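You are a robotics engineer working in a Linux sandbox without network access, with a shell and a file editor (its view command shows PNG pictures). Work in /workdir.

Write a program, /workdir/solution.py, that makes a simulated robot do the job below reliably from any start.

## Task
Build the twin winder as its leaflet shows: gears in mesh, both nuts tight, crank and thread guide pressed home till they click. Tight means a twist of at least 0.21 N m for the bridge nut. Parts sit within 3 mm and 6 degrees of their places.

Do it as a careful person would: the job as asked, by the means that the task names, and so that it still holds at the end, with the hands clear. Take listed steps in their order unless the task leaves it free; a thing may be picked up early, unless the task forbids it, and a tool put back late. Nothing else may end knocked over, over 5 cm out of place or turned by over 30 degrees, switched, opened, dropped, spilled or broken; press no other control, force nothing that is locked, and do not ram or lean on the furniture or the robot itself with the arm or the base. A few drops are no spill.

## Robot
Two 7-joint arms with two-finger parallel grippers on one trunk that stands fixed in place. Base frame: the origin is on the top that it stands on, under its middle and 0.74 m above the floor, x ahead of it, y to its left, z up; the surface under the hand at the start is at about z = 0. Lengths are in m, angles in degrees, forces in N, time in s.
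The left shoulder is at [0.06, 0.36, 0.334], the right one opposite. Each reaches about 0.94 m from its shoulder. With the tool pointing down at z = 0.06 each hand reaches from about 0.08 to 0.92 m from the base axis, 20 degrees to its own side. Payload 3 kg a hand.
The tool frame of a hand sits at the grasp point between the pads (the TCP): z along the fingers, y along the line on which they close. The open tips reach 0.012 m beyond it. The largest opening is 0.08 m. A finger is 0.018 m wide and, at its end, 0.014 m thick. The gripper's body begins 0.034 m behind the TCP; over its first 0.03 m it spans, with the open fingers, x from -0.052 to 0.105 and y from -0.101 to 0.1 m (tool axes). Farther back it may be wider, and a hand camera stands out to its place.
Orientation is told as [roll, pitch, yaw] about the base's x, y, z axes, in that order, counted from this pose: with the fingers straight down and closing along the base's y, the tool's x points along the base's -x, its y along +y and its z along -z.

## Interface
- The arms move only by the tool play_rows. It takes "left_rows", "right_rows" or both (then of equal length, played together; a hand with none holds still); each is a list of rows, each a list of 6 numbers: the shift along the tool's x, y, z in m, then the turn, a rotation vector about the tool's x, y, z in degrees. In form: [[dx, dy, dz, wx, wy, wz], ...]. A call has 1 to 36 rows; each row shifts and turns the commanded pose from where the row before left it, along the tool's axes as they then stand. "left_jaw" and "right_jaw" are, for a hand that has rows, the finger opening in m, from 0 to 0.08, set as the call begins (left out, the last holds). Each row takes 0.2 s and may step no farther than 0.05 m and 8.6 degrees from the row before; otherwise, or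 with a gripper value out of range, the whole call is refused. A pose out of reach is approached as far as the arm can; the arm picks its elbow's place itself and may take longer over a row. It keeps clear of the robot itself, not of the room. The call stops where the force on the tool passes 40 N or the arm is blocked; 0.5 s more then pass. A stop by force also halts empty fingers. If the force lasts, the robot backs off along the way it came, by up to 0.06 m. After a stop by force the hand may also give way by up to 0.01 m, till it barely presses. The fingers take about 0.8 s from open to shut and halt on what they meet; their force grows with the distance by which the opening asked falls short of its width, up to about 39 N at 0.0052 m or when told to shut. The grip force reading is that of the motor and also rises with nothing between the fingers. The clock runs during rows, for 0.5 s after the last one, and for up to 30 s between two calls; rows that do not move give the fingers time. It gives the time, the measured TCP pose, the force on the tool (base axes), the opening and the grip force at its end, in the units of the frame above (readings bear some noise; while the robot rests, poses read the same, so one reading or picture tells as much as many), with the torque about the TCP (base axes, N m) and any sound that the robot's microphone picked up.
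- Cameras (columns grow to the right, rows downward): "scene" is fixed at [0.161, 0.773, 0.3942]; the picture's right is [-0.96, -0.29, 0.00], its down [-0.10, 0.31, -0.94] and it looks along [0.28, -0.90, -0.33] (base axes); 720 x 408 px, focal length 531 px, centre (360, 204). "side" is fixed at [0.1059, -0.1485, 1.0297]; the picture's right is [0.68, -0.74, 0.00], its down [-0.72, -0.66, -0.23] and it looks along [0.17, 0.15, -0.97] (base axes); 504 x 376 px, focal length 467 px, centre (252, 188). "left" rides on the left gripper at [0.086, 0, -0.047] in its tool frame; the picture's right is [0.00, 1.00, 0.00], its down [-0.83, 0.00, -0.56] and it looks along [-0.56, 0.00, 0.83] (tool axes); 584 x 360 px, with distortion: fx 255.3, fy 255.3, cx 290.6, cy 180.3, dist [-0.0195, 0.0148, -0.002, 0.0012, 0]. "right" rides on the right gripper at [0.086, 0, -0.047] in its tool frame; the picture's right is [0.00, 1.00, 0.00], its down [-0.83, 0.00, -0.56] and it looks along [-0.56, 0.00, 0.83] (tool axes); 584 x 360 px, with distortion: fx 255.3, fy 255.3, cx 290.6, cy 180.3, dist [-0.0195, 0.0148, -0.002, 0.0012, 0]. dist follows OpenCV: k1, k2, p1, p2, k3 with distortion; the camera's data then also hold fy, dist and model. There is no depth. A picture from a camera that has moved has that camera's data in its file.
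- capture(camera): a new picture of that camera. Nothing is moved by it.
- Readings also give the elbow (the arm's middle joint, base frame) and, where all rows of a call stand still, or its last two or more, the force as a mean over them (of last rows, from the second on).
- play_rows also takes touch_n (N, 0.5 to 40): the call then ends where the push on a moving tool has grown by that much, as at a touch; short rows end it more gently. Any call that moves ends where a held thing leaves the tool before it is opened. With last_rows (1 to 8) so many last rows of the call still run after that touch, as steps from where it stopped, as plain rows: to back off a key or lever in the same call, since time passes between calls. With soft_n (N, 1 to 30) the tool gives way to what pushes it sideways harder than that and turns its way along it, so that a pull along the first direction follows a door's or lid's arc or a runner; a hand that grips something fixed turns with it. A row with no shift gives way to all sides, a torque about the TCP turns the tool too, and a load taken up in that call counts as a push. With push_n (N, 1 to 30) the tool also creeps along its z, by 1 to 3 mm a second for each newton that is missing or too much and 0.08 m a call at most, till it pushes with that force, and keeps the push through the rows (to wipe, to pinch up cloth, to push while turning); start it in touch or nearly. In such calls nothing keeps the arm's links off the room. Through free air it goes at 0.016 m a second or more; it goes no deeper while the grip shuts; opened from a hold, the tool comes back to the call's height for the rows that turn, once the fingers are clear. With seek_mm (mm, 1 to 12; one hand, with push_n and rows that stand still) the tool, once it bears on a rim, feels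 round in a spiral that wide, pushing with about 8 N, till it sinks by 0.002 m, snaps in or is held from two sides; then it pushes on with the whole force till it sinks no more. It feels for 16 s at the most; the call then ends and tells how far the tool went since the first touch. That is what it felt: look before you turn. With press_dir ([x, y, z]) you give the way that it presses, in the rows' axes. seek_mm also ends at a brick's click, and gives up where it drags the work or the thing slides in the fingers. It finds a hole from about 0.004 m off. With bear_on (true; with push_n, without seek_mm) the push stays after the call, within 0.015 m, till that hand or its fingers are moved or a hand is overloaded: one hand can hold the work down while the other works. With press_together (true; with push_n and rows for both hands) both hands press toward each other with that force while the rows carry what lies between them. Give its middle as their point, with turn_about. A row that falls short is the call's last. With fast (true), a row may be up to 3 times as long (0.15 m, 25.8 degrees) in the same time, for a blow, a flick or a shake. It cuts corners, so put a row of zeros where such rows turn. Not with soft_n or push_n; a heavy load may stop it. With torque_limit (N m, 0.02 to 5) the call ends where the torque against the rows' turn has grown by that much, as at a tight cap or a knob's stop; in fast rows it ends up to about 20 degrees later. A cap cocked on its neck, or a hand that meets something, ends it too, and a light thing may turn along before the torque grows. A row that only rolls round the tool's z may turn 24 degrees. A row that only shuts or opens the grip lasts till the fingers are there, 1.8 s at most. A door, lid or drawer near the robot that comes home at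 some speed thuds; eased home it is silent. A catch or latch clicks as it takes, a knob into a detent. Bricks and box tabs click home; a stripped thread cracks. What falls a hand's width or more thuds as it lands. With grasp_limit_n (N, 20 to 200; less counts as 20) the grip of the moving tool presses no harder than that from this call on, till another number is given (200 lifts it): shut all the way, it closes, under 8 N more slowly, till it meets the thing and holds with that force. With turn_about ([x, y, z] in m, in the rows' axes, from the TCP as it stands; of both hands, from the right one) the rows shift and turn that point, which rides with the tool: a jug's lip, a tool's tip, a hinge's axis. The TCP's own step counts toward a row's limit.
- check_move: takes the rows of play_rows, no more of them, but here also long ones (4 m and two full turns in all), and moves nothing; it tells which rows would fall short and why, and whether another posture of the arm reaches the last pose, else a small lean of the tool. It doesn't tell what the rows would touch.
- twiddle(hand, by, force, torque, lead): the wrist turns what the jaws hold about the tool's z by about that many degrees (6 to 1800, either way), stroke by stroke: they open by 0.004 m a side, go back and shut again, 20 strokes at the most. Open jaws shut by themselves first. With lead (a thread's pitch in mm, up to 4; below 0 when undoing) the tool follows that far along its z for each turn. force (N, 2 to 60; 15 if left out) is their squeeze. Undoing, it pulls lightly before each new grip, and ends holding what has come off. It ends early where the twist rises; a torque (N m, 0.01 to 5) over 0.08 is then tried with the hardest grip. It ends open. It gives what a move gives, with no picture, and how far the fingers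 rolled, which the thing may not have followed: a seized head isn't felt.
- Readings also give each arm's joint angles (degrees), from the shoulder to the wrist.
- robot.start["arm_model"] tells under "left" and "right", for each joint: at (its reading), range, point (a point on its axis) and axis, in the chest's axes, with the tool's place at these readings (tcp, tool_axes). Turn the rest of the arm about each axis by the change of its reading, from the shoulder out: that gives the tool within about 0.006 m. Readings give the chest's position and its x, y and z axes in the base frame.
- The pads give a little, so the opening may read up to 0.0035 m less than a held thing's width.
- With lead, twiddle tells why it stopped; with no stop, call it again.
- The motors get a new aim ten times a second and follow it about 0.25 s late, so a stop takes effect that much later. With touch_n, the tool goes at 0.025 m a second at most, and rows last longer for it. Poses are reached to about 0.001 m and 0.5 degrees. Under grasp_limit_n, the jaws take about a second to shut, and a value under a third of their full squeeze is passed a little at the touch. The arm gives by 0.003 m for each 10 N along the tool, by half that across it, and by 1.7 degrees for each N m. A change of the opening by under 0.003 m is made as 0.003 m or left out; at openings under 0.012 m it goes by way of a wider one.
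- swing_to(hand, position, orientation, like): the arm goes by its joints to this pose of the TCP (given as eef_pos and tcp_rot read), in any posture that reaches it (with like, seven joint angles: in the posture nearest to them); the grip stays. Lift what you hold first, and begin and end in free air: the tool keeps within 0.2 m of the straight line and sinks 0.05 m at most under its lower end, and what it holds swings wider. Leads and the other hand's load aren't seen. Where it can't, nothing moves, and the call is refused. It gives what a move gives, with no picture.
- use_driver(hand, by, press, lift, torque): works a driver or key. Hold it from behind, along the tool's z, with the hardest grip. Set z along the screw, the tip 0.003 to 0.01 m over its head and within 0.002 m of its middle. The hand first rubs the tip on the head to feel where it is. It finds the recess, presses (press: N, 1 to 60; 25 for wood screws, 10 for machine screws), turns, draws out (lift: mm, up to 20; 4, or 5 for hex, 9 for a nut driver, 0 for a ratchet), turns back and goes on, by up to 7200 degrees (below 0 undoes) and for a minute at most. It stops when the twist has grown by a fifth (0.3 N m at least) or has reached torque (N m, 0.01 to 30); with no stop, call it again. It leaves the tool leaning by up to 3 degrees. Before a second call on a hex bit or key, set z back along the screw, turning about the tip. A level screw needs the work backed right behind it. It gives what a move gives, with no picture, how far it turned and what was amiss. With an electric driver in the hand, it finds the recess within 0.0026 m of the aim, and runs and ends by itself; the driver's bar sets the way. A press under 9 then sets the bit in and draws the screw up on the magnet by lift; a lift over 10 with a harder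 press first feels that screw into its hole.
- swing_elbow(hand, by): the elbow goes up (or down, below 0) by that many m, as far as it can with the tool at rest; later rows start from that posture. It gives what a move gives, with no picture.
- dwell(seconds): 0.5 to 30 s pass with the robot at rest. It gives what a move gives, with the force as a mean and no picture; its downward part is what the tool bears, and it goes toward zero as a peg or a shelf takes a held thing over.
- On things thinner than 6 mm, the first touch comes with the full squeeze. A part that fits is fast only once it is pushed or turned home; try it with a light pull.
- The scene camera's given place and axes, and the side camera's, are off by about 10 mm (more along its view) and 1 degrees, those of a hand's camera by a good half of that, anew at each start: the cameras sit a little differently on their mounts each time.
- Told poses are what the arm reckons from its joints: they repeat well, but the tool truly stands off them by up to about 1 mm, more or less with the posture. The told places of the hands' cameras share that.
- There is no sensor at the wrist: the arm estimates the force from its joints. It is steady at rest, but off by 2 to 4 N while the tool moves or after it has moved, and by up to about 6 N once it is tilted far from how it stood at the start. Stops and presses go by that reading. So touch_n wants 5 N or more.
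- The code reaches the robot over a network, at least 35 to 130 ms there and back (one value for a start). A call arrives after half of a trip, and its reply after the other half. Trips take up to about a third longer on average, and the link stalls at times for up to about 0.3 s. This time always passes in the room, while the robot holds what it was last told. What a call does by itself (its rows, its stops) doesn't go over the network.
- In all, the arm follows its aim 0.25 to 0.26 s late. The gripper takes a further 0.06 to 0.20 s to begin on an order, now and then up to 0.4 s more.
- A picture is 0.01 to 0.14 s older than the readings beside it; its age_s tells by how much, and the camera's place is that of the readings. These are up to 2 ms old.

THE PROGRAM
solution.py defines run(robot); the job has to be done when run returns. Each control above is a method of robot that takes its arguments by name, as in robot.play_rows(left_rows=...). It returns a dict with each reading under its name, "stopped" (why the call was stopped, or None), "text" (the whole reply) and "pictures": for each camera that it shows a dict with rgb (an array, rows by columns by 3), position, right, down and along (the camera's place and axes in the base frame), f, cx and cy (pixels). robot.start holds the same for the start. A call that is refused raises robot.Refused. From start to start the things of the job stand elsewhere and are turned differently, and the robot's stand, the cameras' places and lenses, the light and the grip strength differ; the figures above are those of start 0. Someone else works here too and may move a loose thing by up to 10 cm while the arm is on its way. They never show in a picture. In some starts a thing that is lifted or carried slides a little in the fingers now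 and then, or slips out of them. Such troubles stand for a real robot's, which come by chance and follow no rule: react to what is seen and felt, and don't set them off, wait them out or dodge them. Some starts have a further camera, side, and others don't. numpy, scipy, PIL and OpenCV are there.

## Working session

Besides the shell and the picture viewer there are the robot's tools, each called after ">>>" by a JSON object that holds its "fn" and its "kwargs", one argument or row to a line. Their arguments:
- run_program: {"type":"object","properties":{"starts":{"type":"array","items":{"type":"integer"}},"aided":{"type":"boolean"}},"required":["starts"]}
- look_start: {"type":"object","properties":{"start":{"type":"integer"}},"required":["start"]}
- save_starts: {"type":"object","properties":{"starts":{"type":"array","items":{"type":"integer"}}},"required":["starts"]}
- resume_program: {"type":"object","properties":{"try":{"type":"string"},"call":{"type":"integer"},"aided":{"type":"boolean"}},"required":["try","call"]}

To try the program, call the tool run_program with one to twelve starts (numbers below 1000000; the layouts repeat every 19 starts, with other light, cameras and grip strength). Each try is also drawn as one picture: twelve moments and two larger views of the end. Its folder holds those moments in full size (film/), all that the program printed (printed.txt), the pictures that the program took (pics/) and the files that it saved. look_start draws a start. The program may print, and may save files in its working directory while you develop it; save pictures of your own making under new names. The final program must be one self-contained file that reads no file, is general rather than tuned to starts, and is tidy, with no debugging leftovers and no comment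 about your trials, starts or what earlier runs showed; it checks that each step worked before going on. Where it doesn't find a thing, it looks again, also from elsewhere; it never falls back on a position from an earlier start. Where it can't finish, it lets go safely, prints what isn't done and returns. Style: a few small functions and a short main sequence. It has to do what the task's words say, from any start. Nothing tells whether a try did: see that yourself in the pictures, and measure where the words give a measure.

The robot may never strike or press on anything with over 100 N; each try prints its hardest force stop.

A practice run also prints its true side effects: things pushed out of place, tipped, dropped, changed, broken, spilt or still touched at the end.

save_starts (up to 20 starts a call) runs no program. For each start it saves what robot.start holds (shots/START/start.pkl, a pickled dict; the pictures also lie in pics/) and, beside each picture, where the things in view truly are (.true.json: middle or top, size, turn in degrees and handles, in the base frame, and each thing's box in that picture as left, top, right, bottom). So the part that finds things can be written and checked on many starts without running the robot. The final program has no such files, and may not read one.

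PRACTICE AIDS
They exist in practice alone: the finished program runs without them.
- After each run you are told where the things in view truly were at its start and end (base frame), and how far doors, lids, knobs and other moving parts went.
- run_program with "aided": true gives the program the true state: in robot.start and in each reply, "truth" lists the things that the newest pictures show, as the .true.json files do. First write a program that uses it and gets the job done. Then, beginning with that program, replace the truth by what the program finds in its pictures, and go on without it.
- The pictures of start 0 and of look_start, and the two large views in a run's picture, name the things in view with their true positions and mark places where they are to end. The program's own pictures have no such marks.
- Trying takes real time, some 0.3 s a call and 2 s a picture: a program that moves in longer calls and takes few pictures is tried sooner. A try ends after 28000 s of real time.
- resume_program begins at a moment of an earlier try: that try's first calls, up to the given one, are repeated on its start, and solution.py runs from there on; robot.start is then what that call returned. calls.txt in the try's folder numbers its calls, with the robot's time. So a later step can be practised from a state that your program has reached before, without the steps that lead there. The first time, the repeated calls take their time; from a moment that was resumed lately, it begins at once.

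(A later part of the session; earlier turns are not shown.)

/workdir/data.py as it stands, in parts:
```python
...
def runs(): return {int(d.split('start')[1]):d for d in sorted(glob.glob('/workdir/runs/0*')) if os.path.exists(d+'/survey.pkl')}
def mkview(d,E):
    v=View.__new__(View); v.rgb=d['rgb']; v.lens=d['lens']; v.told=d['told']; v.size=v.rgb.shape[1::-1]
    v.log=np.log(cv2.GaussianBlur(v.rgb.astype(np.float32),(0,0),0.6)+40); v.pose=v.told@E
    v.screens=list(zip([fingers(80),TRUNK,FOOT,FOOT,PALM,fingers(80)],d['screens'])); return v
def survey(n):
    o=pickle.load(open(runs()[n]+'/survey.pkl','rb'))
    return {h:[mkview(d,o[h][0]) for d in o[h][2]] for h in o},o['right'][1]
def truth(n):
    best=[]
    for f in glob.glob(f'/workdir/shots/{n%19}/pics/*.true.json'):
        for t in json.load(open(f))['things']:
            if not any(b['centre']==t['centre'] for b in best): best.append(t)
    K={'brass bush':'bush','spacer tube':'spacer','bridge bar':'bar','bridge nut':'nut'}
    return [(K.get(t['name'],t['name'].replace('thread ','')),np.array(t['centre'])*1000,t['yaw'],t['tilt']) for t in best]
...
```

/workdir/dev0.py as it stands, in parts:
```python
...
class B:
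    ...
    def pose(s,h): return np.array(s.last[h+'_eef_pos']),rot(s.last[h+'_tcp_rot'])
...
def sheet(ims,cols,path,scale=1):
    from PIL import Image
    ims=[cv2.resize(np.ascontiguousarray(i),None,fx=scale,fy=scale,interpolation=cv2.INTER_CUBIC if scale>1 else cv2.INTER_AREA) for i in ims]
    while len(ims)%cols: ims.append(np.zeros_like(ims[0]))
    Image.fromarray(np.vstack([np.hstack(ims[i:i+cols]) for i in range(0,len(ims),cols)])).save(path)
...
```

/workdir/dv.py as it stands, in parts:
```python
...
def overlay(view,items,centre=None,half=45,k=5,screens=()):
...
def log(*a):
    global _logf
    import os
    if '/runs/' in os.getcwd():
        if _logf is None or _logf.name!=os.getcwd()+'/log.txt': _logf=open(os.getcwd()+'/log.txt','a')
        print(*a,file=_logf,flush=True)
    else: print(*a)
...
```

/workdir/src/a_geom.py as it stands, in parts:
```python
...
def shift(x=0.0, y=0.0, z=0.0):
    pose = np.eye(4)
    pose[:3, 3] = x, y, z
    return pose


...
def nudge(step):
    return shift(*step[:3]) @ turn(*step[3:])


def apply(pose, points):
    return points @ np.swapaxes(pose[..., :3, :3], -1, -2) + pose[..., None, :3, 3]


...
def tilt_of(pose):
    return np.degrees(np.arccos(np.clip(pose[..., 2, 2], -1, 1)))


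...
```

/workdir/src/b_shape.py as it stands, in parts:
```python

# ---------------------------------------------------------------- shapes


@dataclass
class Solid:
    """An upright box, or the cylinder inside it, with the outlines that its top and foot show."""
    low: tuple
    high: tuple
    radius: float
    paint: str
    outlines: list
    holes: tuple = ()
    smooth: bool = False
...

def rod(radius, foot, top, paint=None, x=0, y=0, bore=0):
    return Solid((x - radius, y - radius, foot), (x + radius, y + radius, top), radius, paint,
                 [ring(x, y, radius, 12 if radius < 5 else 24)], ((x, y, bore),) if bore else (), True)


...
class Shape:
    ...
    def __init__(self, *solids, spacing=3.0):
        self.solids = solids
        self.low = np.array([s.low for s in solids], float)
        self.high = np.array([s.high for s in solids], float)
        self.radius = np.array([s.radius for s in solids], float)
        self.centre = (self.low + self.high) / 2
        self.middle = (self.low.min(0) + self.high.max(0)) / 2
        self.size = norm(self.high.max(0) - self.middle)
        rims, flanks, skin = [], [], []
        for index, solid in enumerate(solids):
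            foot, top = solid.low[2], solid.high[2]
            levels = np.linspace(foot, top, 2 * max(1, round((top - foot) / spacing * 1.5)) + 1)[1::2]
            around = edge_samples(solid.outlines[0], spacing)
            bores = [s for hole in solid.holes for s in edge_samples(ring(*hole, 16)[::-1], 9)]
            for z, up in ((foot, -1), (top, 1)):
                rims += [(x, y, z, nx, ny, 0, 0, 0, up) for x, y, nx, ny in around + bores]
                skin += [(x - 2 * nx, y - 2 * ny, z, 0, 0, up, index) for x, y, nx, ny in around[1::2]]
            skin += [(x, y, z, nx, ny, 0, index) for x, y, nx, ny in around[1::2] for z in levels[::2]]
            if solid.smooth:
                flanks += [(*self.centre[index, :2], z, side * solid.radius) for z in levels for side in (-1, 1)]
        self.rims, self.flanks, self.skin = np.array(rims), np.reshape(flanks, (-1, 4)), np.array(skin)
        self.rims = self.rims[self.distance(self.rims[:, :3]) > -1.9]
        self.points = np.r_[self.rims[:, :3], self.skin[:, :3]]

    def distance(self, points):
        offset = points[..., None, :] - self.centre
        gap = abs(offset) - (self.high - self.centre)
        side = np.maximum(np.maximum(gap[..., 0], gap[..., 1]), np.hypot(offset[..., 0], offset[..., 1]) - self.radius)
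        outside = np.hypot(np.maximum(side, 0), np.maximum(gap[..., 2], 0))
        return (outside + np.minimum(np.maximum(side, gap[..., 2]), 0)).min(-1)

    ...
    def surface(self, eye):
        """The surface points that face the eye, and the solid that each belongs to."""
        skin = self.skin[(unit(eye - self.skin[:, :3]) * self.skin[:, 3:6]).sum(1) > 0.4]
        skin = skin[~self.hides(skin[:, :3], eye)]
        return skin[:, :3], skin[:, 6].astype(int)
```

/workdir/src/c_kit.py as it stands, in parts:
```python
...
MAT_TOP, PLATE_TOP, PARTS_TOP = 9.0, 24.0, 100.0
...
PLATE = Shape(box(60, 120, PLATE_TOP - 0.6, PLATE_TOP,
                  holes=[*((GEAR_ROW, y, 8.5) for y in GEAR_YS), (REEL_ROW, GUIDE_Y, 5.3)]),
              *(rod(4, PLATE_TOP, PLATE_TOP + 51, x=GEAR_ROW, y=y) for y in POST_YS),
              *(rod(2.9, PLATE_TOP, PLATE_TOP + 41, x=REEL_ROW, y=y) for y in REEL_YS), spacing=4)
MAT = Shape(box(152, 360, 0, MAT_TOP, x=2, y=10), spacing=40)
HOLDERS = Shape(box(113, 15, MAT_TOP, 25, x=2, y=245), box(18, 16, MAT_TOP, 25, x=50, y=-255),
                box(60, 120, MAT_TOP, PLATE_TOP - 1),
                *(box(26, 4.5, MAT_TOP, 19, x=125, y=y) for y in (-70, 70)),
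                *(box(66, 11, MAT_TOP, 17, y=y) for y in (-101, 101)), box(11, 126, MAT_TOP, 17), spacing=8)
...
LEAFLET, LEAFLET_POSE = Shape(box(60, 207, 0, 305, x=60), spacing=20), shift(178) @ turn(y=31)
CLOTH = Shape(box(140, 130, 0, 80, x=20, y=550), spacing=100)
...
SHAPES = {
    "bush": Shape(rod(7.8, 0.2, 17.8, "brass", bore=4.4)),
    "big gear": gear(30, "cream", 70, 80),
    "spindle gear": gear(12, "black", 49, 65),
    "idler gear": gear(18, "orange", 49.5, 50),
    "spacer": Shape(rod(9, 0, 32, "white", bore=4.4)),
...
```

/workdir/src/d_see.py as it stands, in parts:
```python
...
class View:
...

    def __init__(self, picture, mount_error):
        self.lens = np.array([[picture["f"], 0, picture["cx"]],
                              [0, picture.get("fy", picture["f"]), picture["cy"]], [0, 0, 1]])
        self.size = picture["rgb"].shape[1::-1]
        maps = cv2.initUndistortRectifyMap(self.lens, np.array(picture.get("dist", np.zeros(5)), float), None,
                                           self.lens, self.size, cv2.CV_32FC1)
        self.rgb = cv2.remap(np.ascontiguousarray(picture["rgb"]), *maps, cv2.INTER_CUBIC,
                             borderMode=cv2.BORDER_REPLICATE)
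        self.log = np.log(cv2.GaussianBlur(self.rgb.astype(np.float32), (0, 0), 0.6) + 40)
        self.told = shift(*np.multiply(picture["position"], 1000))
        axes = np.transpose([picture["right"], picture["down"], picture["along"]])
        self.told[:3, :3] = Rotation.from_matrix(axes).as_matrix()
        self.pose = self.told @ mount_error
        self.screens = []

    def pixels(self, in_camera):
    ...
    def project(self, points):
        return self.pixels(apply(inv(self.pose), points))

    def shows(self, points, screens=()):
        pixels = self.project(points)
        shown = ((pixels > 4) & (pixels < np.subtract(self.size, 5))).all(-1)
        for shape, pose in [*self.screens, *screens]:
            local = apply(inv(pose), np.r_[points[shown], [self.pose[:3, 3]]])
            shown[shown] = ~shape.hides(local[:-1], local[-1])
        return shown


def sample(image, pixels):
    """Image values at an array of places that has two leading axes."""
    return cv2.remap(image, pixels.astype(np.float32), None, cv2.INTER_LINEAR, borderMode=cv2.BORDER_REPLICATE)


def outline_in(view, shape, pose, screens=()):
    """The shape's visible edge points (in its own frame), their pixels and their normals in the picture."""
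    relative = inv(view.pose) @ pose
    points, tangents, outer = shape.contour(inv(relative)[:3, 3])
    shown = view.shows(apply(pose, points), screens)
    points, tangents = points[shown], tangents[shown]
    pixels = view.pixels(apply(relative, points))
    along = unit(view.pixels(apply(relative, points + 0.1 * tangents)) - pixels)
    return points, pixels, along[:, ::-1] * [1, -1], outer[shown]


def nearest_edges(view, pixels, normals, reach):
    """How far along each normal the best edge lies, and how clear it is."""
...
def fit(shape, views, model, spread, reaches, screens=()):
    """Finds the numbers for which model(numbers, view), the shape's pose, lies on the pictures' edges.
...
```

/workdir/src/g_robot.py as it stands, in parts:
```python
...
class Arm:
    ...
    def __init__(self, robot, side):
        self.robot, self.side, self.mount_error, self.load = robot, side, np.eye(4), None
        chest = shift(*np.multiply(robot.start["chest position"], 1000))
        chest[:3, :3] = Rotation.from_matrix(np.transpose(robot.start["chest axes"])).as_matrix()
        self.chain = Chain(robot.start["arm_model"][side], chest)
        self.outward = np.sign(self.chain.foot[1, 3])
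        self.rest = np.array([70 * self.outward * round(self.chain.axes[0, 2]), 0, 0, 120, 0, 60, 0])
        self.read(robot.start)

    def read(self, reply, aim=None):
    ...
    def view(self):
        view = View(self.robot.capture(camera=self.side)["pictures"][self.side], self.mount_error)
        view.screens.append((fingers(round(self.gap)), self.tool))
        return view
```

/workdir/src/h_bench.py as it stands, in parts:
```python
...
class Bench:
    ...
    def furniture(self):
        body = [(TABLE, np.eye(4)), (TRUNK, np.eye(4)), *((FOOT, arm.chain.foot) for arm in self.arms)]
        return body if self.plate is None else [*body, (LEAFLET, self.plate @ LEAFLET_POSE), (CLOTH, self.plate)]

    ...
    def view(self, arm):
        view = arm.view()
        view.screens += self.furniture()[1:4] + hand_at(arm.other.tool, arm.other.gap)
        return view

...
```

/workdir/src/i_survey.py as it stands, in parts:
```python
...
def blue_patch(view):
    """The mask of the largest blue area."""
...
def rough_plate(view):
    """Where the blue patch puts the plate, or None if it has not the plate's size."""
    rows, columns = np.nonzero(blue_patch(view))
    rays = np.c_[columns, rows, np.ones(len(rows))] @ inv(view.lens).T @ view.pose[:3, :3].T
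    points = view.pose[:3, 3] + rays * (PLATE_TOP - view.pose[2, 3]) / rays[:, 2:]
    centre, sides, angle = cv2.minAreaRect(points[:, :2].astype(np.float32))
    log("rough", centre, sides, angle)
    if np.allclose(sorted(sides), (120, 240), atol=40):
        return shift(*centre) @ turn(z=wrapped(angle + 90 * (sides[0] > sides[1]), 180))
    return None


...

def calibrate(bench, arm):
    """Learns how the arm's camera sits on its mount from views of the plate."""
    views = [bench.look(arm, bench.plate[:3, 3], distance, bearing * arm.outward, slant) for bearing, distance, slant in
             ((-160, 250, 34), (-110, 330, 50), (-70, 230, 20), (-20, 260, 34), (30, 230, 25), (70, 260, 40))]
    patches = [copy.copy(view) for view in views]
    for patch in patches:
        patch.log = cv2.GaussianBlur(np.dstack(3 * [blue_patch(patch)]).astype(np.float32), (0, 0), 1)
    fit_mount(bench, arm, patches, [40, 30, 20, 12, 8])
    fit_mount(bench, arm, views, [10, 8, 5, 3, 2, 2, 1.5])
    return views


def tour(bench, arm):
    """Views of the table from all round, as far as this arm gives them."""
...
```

View /workdir/v/a.png

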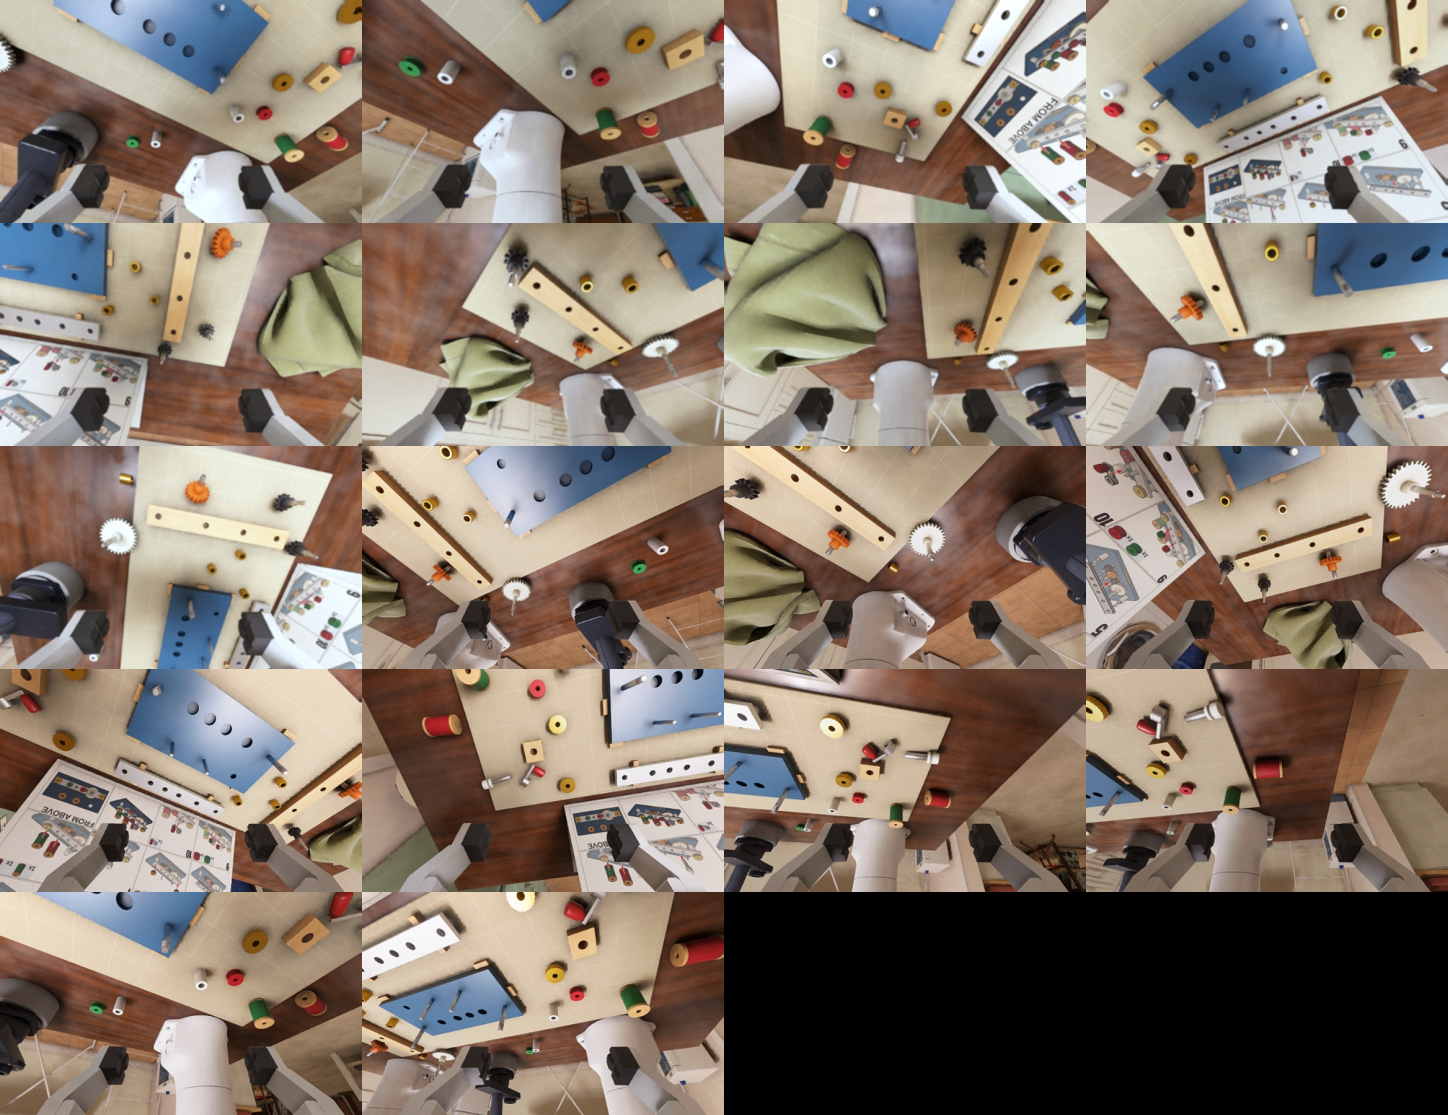

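View /workdir/v/b.png

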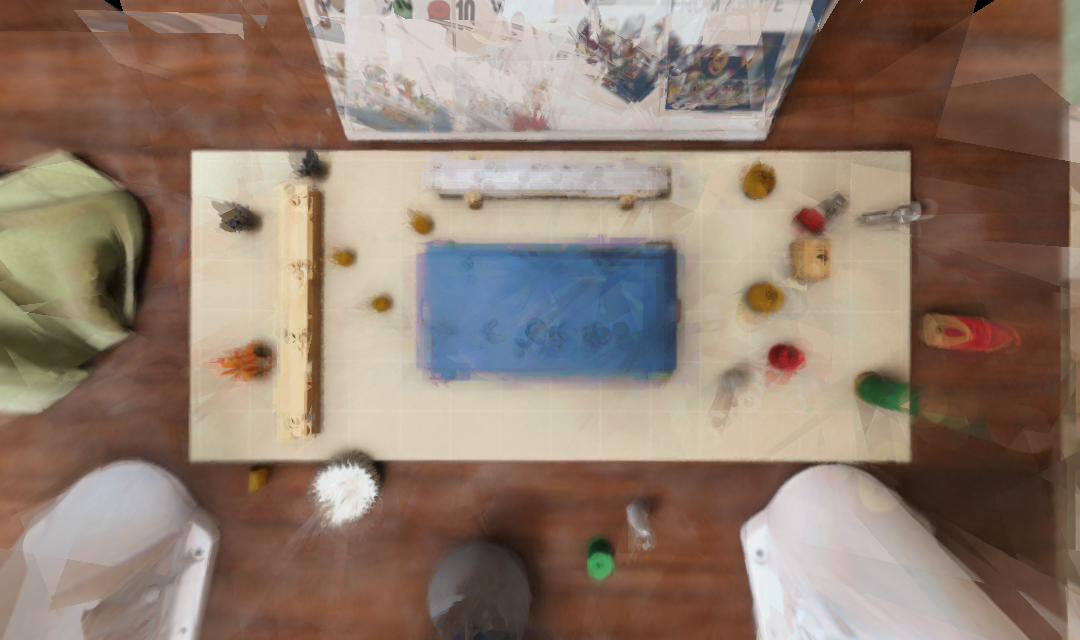

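```bash
cd /workdir && sed -i 's/^MAT = Shape.*/MAT = Shape(box(155, 360, 0, MAT_TOP, x=4), spacing=40)/' src/c_kit.py && cat > t6.py <<'EOF'
from data import *
G=np.array([(x,y,9) for x in range(-135,150,30) for y in range(-345,350,30)],float)
S={}
for n in runs():
    V,T=survey(n)
    for h in V:
        g=apply(T,G[HOLDERS.distance(G)>15]); m=[]
        for v in V[h]:
            s=v.shows(g)
            m.append(np.median(sample(v.log,v.project(g[s])[None])[0],0))
        m=np.array(m); ref=np.median(m,0)
        if n<6: print(n,h,np.exp(ref)-40,(m-ref).mean(1).std().round(3),(m[:,0]-m[:,2]).std().round(3))
        for v in V[h]:
            def add(k,p):
                if len(p): S.setdefault(k,[]).append(sample(v.log,v.project(p)[None])[0]-ref)
            add('mat',g[v.shows(g)][::3])
            t=np.array([(x,y,0) for x in range(20,560,30) for y in range(-500,400,30)],float); tp=apply(inv(T),t)
            t=t[(MAT.distance(tp)>15)&(abs(tp[:,1])<430)]
            add('table',t[v.shows(t,[(LEAFLET,T@LEAFLET_POSE),(CLOTH,T)])])
            r=apply(T,np.array([(x,245+y,25) for x in range(-80,90,20) for y in(-9,9)],float)); add('rack',r[v.shows(r)])
            r=apply(T,np.array([(x,y,24) for x in (-45,10,50) for y in range(-110,120,30)],float)); add('plate',r[v.shows(r)])
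            for k,c,yaw,tilt in truth(n):
                if tilt>1: continue
                sh=SHAPES[k]; p=shift(*c)@shift(z=-sh.middle[2])
                pts,idx=sh.surface(apply(inv(p),v.pose[None,:3,3])[0]); pts=apply(p,pts); s=v.shows(pts)
                if norm(c-v.pose[:3,3])>380: continue
                for i,so in enumerate(sh.solids): add(so.paint+' '+k,pts[s&(idx==i)])
M=np.array([[1/3,1/3,1/3],[1,-1,0],[.5,.5,-1]])
S={k:np.concatenate(S[k]) for k in S}; pickle.dump(S,open('colours.pkl','wb'))
for k in sorted(S):
    a=S[k]@M.T; q=np.percentile(a,[10,50,90],axis=0).T
    print(f'{k:22}',len(a),*q)
EOF
python3 t6.py
```

```text
0 left [222.51 195.71 161.05] 0.066 0.041
0 right [208.24 186.73 147.18] 0.086 0.017
1 left [192.76 173.34 135.02] 0.09 0.038
1 right [208.13 183.4  142.02] 0.074 0.024
2 left [197.44 176.79 151.17] 0.077 0.033
2 right [228.16 208.74 180.17] 0.071 0.023
3 left [179.72 167.1  152.51] 0.071 0.032
3 right [189.76 171.89 148.32] 0.078 0.015
4 left [197.24 184.9  154.97] 0.082 0.031
4 right [219.01 201.24 161.29] 0.064 0.018
5 left [202.45 181.76 153.41] 0.087 0.03
5 right [227.21 202.45 173.27] 0.095 0.03
black spindle gear     6932 [-1.22 -0.96 -0.56] [-0.03  0.    0.06] [-0.15 -0.09  0.  ]
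brass bush             19193 [-0.76 -0.54 -0.14] [0.05 0.18 0.25] [0.2  0.59 0.82]
brass nut              4124 [-0.91 -0.64  0.07] [-0.03  0.22  0.27] [0.11 0.63 0.76]
cream big gear         10039 [-0.74 -0.03  0.24] [-0.07 -0.02  0.04] [-0.15 -0.06  0.06]
green green bobbin     2020 [-1.21 -0.57 -0.36] [-0.64 -0.48 -0.21] [-0.05 -0.01  0.05]
green green reel       2699 [-1.17 -1.   -0.8 ] [-0.49 -0.36 -0.11] [-0.03  0.02  0.14]
mat                    11285 [-0.38 -0.01  0.12] [-0.03  0.    0.05] [-0.05  0.    0.08]
orange idler gear      7046 [-1.05 -0.52 -0.18] [0.23 0.41 0.61] [0.19 0.48 0.72]
plate                  6957 [-0.74 -0.38 -0.06] [-0.38 -0.3  -0.14] [-0.55 -0.47 -0.3 ]
rack                   3821 [-0.05  0.07  0.17] [-0.03  0.03  0.09] [0.03 0.1  0.2 ]
red red bobbin         4251 [-1.17 -0.72 -0.34] [0.34 0.66 0.92] [0.11 0.23 0.31]
red red reel           2572 [-1.18 -1.01 -0.82] [0.41 0.63 0.77] [0.18 0.24 0.31]
steel bar              31264 [-0.47 -0.08  0.18] [-0.06 -0.01  0.03] [-0.16 -0.09  0.03]
steel big gear         2388 [-0.44 -0.26 -0.02] [-0.03  0.01  0.07] [-0.11 -0.04  0.04]
steel idler gear       1237 [-0.7  -0.3   0.09] [-0.04  0.04  0.3 ] [-0.14 -0.02  0.3 ]
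steel spindle gear     3018 [-0.81 -0.29  0.06] [-0.03  0.04  0.09] [-0.12 -0.    0.07]
table                  26606 [-0.88 -0.64 -0.36] [0.1  0.21 0.29] [0.01 0.13 0.24]
white spacer           12829 [-0.53 -0.19  0.21] [-0.06 -0.01  0.04] [-0.16 -0.07  0.03]
wood green reel        1617 [-0.69 -0.21  0.02] [0.04 0.11 0.18] [0.12 0.23 0.31]
wood red reel          1409 [-0.73 -0.22  0.01] [0.07 0.14 0.25] [0.15 0.25 0.32]
```

```bash
cd /workdir && cat > t7.py <<'EOF'
from data import *
PAINTS={"black":((-1.0,0,-.09),(.27,.06,.08)),"brass":((-.5,.17,.6),(.4,.08,.2)),"grey":((-.15,-.01,-.1),(.3,.045,.05)),"green":((-.8,-.42,.01),(.35,.16,.09)),
"orange":((-.5,.45,.5),(.4,.12,.19)),"red":((-.85,.68,.23),(.35,.19,.08)),"wood":((-.2,.12,.24),(.25,.06,.06)),
"mat":((-.03,.005,.015),(.2,.035,.045)),"shade":((-.6,.05,.05),(.35,.05,.06)),"table":((-.68,.22,.13),(.25,.08,.09)),"plate":((-.4,-.3,-.45),(.3,.1,.12))}
M=np.array([[1/3,1/3,1/3],[1,-1,0],[.5,.5,-1]],np.float32)
mu,sd=np.float32(list(PAINTS.values())).transpose(1,0,2)
G=np.array([(x,y,9) for x in range(-135,150,30) for y in range(-345,350,30)],float)
def prob(v,ref):
    c=(v.log-ref)@M.T
    l=(1+(((c[...,None,:]-mu)/sd)**2).sum(-1)/8)**-6/sd.prod(1)
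    return l/l.sum(-1,keepdims=True)
COL=np.array([(0,0,0),(255,220,0),(0,255,255),(0,200,0),(255,120,0),(255,0,0),(255,0,255),(200,200,200),(130,130,130),(90,50,40),(0,0,255)])
ims=[]
for n in(0,3,5,8,11,13):
    V,T=survey(n)
    for h,i in(('left',8),('right',11)):
        g=apply(T,G[HOLDERS.distance(G)>15])
        ref=np.median(np.concatenate([sample(v.log,v.project(g[v.shows(g)])[None])[0] for v in V[h][:6]]),0)
        t=time.time(); p=prob(V[h][i],ref); ims.append((p@COL).astype(np.uint8))
print(time.time()-t)
sheet(ims,3,'v/a.png',.85)
EOF
python3 t7.py
```

```text
0.12380218505859375
```

View /workdir/v/a.png

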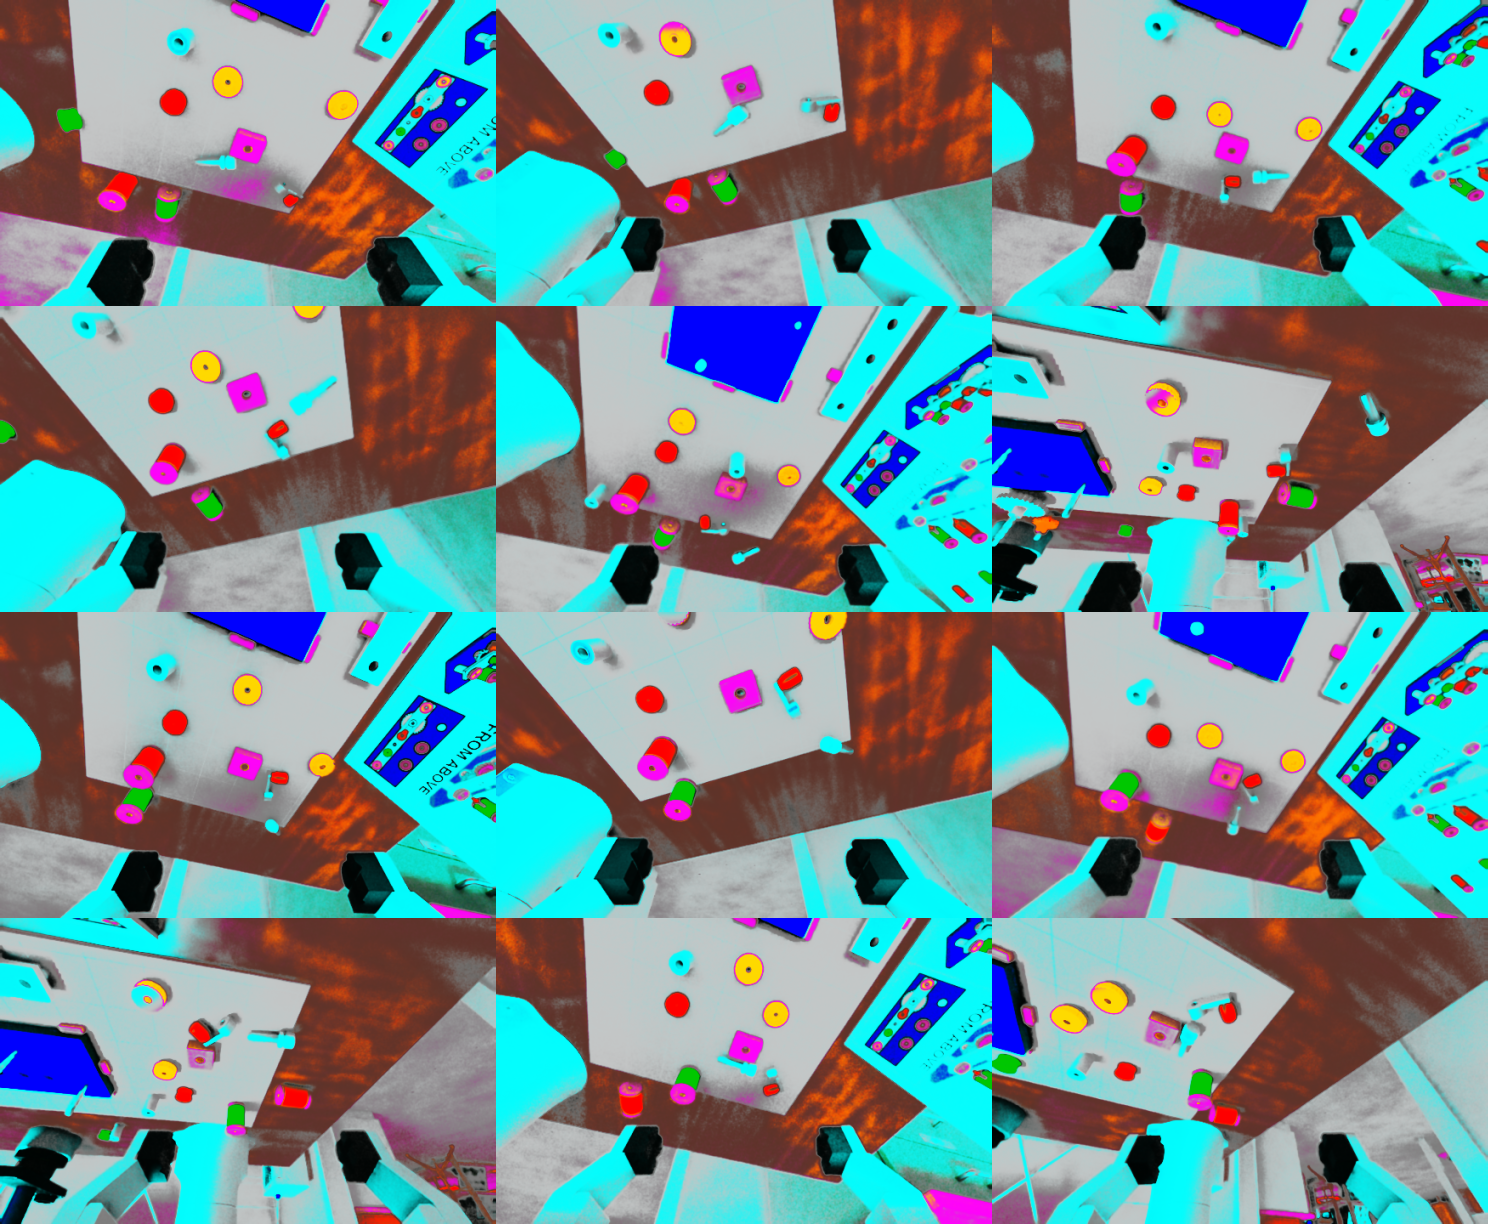

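```bash
cd /workdir && sed -i 's/"steel"/"grey"/g; s/"white"/"grey"/g; s/"cream"/"grey"/g' src/c_kit.py && python3 - <<'EOF'
import re
s=open('src/b_shape.py').read()
s=s.replace('''    def distance(self, points):
        offset''','''    def distance(self, points):
        return self.distances(points).min(-1)

    def distances(self, points):
        offset''').replace("return (outside + np.minimum(np.maximum(side, gap[..., 2]), 0)).min(-1)","return outside + np.minimum(np.maximum(side, gap[..., 2]), 0)")
s=s.replace('''# ---------------------------------------------------------------- shapes
''','''# ---------------------------------------------------------------- shapes

# Each paint's log lightness, redness and yellowness against the mat, and how much these vary.
PAINTS = {"black": (-1.0, 0, -0.09, 0.27, 0.06, 0.08), "brass": (-0.5, 0.17, 0.6, 0.4, 0.08, 0.2),
          "grey": (-0.15, -0.01, -0.11, 0.33, 0.045, 0.05), "green": (-0.8, -0.42, 0.01, 0.35, 0.14, 0.09),
          "orange": (-0.5, 0.47, 0.5, 0.4, 0.11, 0.19), "red": (-0.85, 0.68, 0.23, 0.35, 0.19, 0.08),
          "wood": (-0.2, 0.12, 0.24, 0.25, 0.06, 0.06), "mat": (-0.03, 0.005, 0.01, 0.2, 0.035, 0.045),
          "shade": (-0.6, 0.05, 0.05, 0.35, 0.05, 0.06), "table": (-0.68, 0.2, 0.11, 0.25, 0.07, 0.08),
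          "grain": (-0.65, 0.3, 0.26, 0.2, 0.06, 0.07), "blue": (-0.4, -0.3, -0.45, 0.3, 0.1, 0.12),
          "cloth": (-0.4, -0.1, 0.12, 0.35, 0.05, 0.08)}
PART_PAINTS = 7
''')
s=s.replace("paint=None","paint=\"grey\"")
s=s.replace('''        self.centre = (self.low''','''        self.paints = np.array([list(PAINTS).index(s.paint) for s in solids])
        self.centre = (self.low''')
s=s.replace('''and the solid that each belongs to''','and their paints').replace("return skin[:, :3], skin[:, 6].astype(int)","return skin[:, :3], self.paints[skin[:, 6].astype(int)]")
open('src/b_shape.py','w').write(s)
s=open('src/d_see.py').read()
s=s.replace('''    def shows(self''','''    def on_level(self, pixels, level):
        rays = np.c_[pixels, np.ones(len(pixels))] @ inv(self.lens).T @ self.pose[:3, :3].T
        return self.pose[:3, 3] + rays * (level - self.pose[2, 3]) / np.minimum(rays[:, 2:], -0.01)

    @functools.cached_property
    def paints(self):
        return self.palette[tuple(cv2.split(cv2.GaussianBlur(self.rgb, (0, 0), 0.6) // 4))]

    def shows(self''')
s=s.replace("def __init__(self, picture, mount_error):","def __init__(self, picture, mount_error, palette):").replace("        self.screens = []\n","        self.palette, self.screens = palette, []\n")
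s=s.replace('''def outline_in(''','''def palette_for(mat_colour):
    """A table of the likeliest paint for every colour, for a camera that shows the mat in this log colour."""
    colours = np.log(np.indices((64, 64, 64)).transpose(1, 2, 3, 0) * 4 + 41.5) - mat_colour
    colours = colours @ [[1 / 3, 1, 0.5], [1 / 3, -1, 0.5], [1 / 3, 0, -1]]
    return np.argmax([(8 + (((colours - paint[:3]) / paint[3:]) ** 2).sum(-1)) ** -6 / np.prod(paint[3:])
                      for paint in PAINTS.values()], 0).astype(np.uint8)


def outline_in(''')
s+='''

def likeness(shape, pose, views, screens=()):
    """From 0 to 1: how well the pictures' edges and paints bear out that the shape is there."""
    edges, paints = [[0]], [[0]]
    for view in views:
        _, pixels, normals, _ = outline_in(view, shape, pose, screens)
        if len(pixels):
            miss, clear = nearest_edges(view, pixels, normals, 2.5)
            edges.append(clear * np.exp(-(miss / 1.5) ** 2))
        points, paint = shape.surface((inv(pose) @ view.pose)[:3, 3])
        shown = view.shows(apply(pose, points), screens)
        columns, rows = view.project(apply(pose, points[shown])).round().astype(int).T
        paints.append(view.paints[rows, columns] == paint[shown])
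    return np.concatenate(edges).mean(), np.concatenate(paints).mean()


def closest_views(views, point, count):
    views = [view for view in views if view.shows(point[None])[0]]
    return sorted(views, key=lambda view: norm(view.pose[:3, 3] - point))[:count]


class PaintCloud:
    """For each small cell over the table: the share of the views that show each paint there."""
    CELL, CORNER, CELLS = 2.5, np.array([-60, -640, -2.5]), (280, 480, 36)

    def __init__(self, views):
        votes = np.zeros((*self.CELLS[::-1], PART_PAINTS + 1), np.uint8)
        for view in views:
            grid = np.mgrid[3:view.size[0]:6, 3:view.size[1]:6].T
            open_table = view.shows(view.on_level(grid.reshape(-1, 2), 0)).reshape(grid.shape[:2])
            usable = cv2.resize(cv2.erode(open_table.astype(np.uint8), None), view.size)
            marks = np.dstack([view.paints == paint for paint in range(PART_PAINTS)] + [usable]) * usable[..., None]
            for level, layer in enumerate(votes):
                to_picture = view.lens @ (inv(view.pose) @ shift(*self.CORNER) @ shift(z=level * self.CELL))[:3]
                layer += cv2.warpPerspective(marks, to_picture[:, [0, 1, 3]] * [self.CELL, self.CELL, 1],
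                                             self.CELLS[:2], flags=cv2.WARP_INVERSE_MAP | cv2.INTER_NEAREST)
        for layer in votes:
            layer[:] = layer * np.float32(255) / (layer[..., -1:] + np.float32(0.5))
        self.shares = votes

    def share(self, points, paints):
        cells = np.clip((points - self.CORNER) / self.CELL + 0.5, 0, np.subtract(self.CELLS, 1)).astype(int)
        return self.shares[cells[..., 2], cells[..., 1], cells[..., 0], paints] / 255

    def lumps(self, paint, radius):
        """The places where the paint is thick over about that radius, the thickest first."""
        shares = ndimage.uniform_filter(self.shares[..., paint], (2, 3, 3))
        thick = cv2.GaussianBlur((shares.max(0) / 255) ** 3, (0, 0), 0.6 * radius / self.CELL)
        rows, columns = np.nonzero((thick == ndimage.maximum_filter(thick, 11)) & (thick > 0.06))
        cells = np.c_[columns, rows, np.average(np.indices((self.CELLS[2], len(rows)))[0], 0,
                                                (shares[:, rows, columns] + 1.0) ** 8)]
        return cells[np.argsort(-thick[rows, columns])] * self.CELL + self.CORNER

    def best_pose(self, shape, core, place):
        """The pose that best fills the shape with its paints and leaves none round it, with its core near the place."""
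        random = np.random.default_rng(0)
        points = random.uniform(shape.low.min(0) - 7, shape.high.max(0) + 7, (6000, 3))
        depth = shape.distance(points)
        points = np.r_[points[depth < 0][:90], points[abs(depth - 4.5) < 2][:90]]
        paints, signs = shape.paints[shape.distances(points).argmin(1)], np.repeat([1, -1], 90) / 90
        turns = Rotation.from_rotvec(Rotation.random(1000, random).as_rotvec() * (random.random((1000, 1)) > [0.2, 0.2, 0]))
        places = place + random.normal(0, 3, (1000, 3))
        for stride in (3, 2.5, 2, 1.5, 1, 0.7, 0):
            cloud = (points - core) @ turns.as_matrix().transpose(0, 2, 1) + places[:, None]
            scores = self.share(cloud, paints) ** 2 @ signs
            best = np.repeat(np.argsort(-scores)[:40], 20)
            steps = random.normal(0, stride, (800, 6)) * (np.arange(800) % 20 / 19)[:, None]
            turns, places = Rotation.from_rotvec(steps[:, 3:] / 10) * turns[best], places[best] + steps[:, :3]
        return scores.max(), nudge([*places[0], *turns[0].as_rotvec(degrees=True)]) @ shift(*-core)
'''
open('src/d_see.py','w').write(s)
s=open('src/g_robot.py').read()
s=s.replace("self.robot, self.side, self.mount_error, self.load = robot, side, np.eye(4), None","self.robot, self.side, self.mount_error, self.palette, self.load = robot, side, np.eye(4), None, None").replace("[self.side], self.mount_error)","[self.side], self.mount_error, self.palette)")
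open('src/g_robot.py','w').write(s)
s=open('src/h_bench.py').read()
s=s.replace("self.furniture()[1:4]","self.furniture()[1:5]")
open('src/h_bench.py','w').write(s)
s=open('src/i_survey.py').read()
s=s.replace('''    rows, columns = np.nonzero(blue_patch(view))
    rays = np.c_[columns, rows, np.ones(len(rows))] @ inv(view.lens).T @ view.pose[:3, :3].T
    points = view.pose[:3, 3] + rays * (PLATE_TOP - view.pose[2, 3]) / rays[:, 2:]
''','''    points = view.on_level(np.argwhere(blue_patch(view).T), PLATE_TOP)
''').replace('''    log("rough", centre, sides, angle)
''','')
s=s.replace('''def calibrate(''','''def mat_colour(views, plate):
    points = np.array([(x, y, MAT_TOP) for x in range(-135, 150, 20) for y in range(-340, 350, 20)])
    points = apply(plate, points[HOLDERS.distance(points) > 15])
    return np.median(np.vstack([sample(view.log, view.project(points)[None])[0][view.shows(points)] for view in views]), 0)


def calibrate(''').replace('''2, 2, 1.5])
    return views''','''2, 2, 1.5])
    arm.palette = palette_for(mat_colour(views, bench.plate))
    for view in views:
        view.palette = arm.palette
    return views''')
open('src/i_survey.py','w').write(s)
s=open('data.py').read()
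s=s.replace('''    return {h:[mkview(d,o[h][0]) for d in o[h][2]] for h in o},o['right'][1]''','''    V={h:[mkview(d,o[h][0]) for d in o[h][2]] for h in o}; T=o['right'][1]
    for h in V:
        p=palette_for(mat_colour(V[h][:6],T))
        for v in V[h]: v.palette=p; v.screens.append((LEAFLET,T@LEAFLET_POSE))
    return V,T''')
open('data.py','w').write(s)
EOF
cat > t8.py <<'EOF'
from data import *
n=int(sys.argv[1]); t=time.time()
V,T=survey(n); V=V['left']+V['right']; print(time.time()-t)
C=PaintCloud(V); print(time.time()-t); tr=truth(n)
for k,sh in SHAPES.items():
    if k=='bar': continue
    i=np.prod(sh.high-sh.low,1).argmax()
    L=C.lumps(sh.paints[i],sh.radius[i]); print(k,len(L),round(time.time()-t,1))
    for p in L:
        if PLATE.distance(apply(inv(T),p[None]))[0]<8 or SHAPES['bar'].distance(apply(inv(T@shift(125,0,19)),p[None]))[0]<8: continue
        s,pose=C.best_pose(sh,sh.centre[i],p)
        if s<.15: continue
        c=apply(pose,sh.middle[None])[0]; vs=closest_views(V,c,6)
        m=lambda x,v=None: pose@shift(*sh.middle)@nudge(x)@shift(*-sh.middle)
        q=m(fit(sh,vs,m,[3,3,3,10,10,10],[4,3,2,1.5])); c=apply(q,sh.middle[None])[0]
        d,tk,tt=min((norm(c-b),a,tt) for a,b,_,tt in tr)
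        print('   ',c.round(),round(s,2),int(tilt_of(pose)),int(tilt_of(q)),np.array(likeness(sh,q,vs)),*((tk,round(d,1),tt) if d<25 else ()))
EOF
python3 t8.py 0
```

```text
0.6478378772735596
3.1547789573669434
bush 6 3.2
    [ 467. -197.   13.] 0.51 40 38 [0.28 0.84]
    [491. 182.  17.] 0.7 10 9 [0.62 0.9 ] bush 1.3 0
    [430. 164.  18.] 0.7 175 178 [0.78 0.83] bush 0.6 0
    [ 350. -212.   17.] 0.41 132 135 [0.28 0.74] nut 7.7 0
    [355. 144.  18.] 0.58 9 1 [0.76 0.84] bush 0.7 0
    [237.  97.  17.] 0.55 9 0 [0.72 0.57] bush 1.1 0
big gear 11 4.1
    [171.  85.   0.] 0.48 148 150 [0.28 0.39]
    [650. 327.  88.] 0.28 23 23 [0. 0.]
    [ 367. -322.   37.] 0.28 41 44 [0.14 0.12]
    [ 417. -653.   89.] 0.31 68 66 [0.11 0.57]
    [ -61. -554.   89.] 0.31 79 85 [0.22 0.27]
    [ 273. -179.   36.] 0.22 75 76 [0.11 0.09]
    [463. 314.   4.] 0.15 136 134 [0.14 0.27]
    [218. -89.  43.] 0.19 79 80 [0.08 0.13]
    [640. 222.  60.] 0.18 140 138 [0.12 0.  ]
    [317. 571.  78.] 0.16 24 21 [0.36 0.15]
spindle gear 5 5.5
    [148. 214.  11.] 0.52 106 105 [0.52 0.66] spindle gear 1.8 104
    [500. 262.  23.] 0.52 47 48 [0.48 0.63] spindle gear 12.2 0
    [314. 567.  77.] 0.24 29 21 [0.28 0.3 ]
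    [363. 407.  14.] 0.21 59 58 [0.32 0.22]
idler gear 1 6.1
    [306. 301.  34.] 0.45 10 1 [0.71 0.54] idler gear 1.0 0
spacer 21 6.3
    [169.  86.  23.] 0.54 81 81 [0.3  0.88]
    [ 373. -304.   23.] 0.51 135 138 [0.34 0.5 ]
    [126.  90.  16.] 0.42 114 115 [0.31 0.72]
    [ 397. -641.   81.] 0.31 163 163 [0.08 0.99]
    [ 293. -182.   30.] 0.49 20 20 [0.27 0.47] spacer 5.9 0
    [238. -90.  31.] 0.43 7 2 [0.44 0.63] spacer 5.6 0
    [635. 329.  72.] 0.33 48 49 [0.15 0.87]
    [ -62. -579.   70.] 0.3 151 152 [0.2 0.8]
    [316. 562.  51.] 0.23 95 89 [0.27 0.4 ]
    [633. 238.  72.] 0.32 121 122 [0.32 0.69]
    [488. 329.   7.] 0.22 47 44 [0.18 0.4 ]
    [114. -42.  85.] 0.24 119 117 [0.32 0.11]
nut 6 7.8
    [ 470. -190.   13.] 0.6 10 2 [0.6  0.84]
    [ 344. -209.   20.] 0.51 163 163 [0.31 0.79] nut 3.7 0
    [491. 182.  19.] 0.59 100 95 [0.35 0.72] bush 1.0 0
    [432. 165.  18.] 0.54 89 89 [0.32 0.52] bush 1.3 0
    [357. 145.  20.] 0.43 104 100 [0.25 0.43] bush 2.5 0
    [236.  99.  18.] 0.38 95 93 [0.29 0.35] bush 2.0 0
guide 30 8.7
    [455. -32.  29.] 0.38 88 85 [0.23 0.88] bar 16.5 0
    [169.  85.  24.] 0.51 101 102 [0.28 0.79] big gear 24.7 0
    [ 373. -299.   28.] 0.4 137 138 [0.33 0.47]
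    [454. -65.  27.] 0.35 97 101 [0.27 0.7 ]
    [128.  83.  19.] 0.45 76 74 [0.3  0.74]
    [ 294. -181.   25.] 0.42 3 4 [0.2  0.51] spacer 3.7 0
    [ 400. -640.   79.] 0.29 16 13 [0.1  0.94]
    [238. -89.  26.] 0.35 2 4 [0.31 0.53] spacer 1.7 0
    [627. 330.  75.] 0.3 100 100 [0.23 0.7 ]
    [314. 572.  56.] 0.3 91 84 [0.32 0.23]
    [ -29. -566.    9.] 0.28 163 164 [0.31 0.57]
    [ -64. -572.   81.] 0.29 12 10 [0.2  0.43]
    [644. 242.  71.] 0.32 94 92 [0.16 0.52]
    [489. 323.  12.] 0.23 40 43 [0.19 0.3 ]
    [112. -43.  89.] 0.31 35 31 [0.29 0.12]
    [413. -46.  96.] 0.16 10 10 [0.16 0.45]
    [ 649. -271.   87.] 0.2 93 92 [0.37 0.35]
    [-40. 168.  86.] 0.15 21 23 [0.17 0.35]
red reel 3 10.9
    [ 248. -396.   14.] 0.53 41 41 [0.33 0.38] red reel 10.3 0
    [ 291. -251.    5.] 0.36 20 21 [0.22 0.15] red bobbin 11.4 0
    [ 490. -346.   25.] 0.16 150 153 [0.22 0.13]
green reel 2 11.3
    [ 317. -412.   24.] 0.45 122 122 [0.39 0.51] green reel 10.6 90
    [ 184. -318.    4.] 0.31 48 48 [0.26 0.02] green bobbin 9.1 36
red bobbin 3 11.6
    [ 251. -391.   20.] 0.58 116 114 [0.28 0.92] red reel 7.0 0
    [ 296. -251.   14.] 0.66 79 80 [0.41 0.88] red bobbin 2.7 0
    [ 483. -341.   16.] 0.35 65 64 [0.44 0.57]
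green bobbin 2 12.0
    [ 317. -418.   26.] 0.55 149 150 [0.26 0.87] green reel 13.6 90
    [ 183. -315.   11.] 0.67 131 132 [0.57 0.89] green bobbin 1.9 36
crank 19 12.3
    [164. 102.  13.] 0.32 177 177 [0.26 0.68]
    [ 362. -315.   28.] 0.34 11 11 [0.29 0.29]
    [133.  85.  12.] 0.25 136 134 [0.3  0.19]
    [ 393. -656.   65.] 0.17 157 156 [0.03 0.39]
    [ 299. -189.   23.] 0.28 85 88 [0.22 0.29] spacer 5.9 0
    [236. -76.  43.] 0.26 16 13 [0.19 0.29] spacer 23.1 0
    [627. 338.  62.] 0.18 107 106 [0.2  0.25]
    [ -64. -584.   62.] 0.16 90 82 [0.41 0.4 ]
    [315. 571.  65.] 0.22 8 11 [0.33 0.16]
    [655. 237.  78.] 0.21 21 17 [0.31 0.27]
    [120. -47.  99.] 0.16 86 85 [0.33 0.14]
```

```bash
cd /workdir && cat > t7.py <<'EOF'
from data import *
COL=np.array([(0,0,0),(255,220,0),(0,255,255),(0,200,0),(255,120,0),(255,0,0),(255,0,255),(200,200,200),(130,130,130),(90,50,40),(110,50,40),(0,0,255),(100,130,60)],np.uint8)
V,T=survey(0); V=V['left']+V['right']; ims=[]
for c in[(151,90,20),(239,-90,25),(370,-305,18),(505,267,25)]:
    vs=closest_views(V,np.array(c,float),8)
    ims+=[overlay(v,[],c,45,2) for v in vs]
    for v in vs:
        w=copy.copy(v); w.rgb=COL[v.paints]; ims.append(overlay(w,[],c,45,2))
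sheet(ims,8,'v/a.png',.9)
EOF
python3 t7.py
```

```text
(no output)
```

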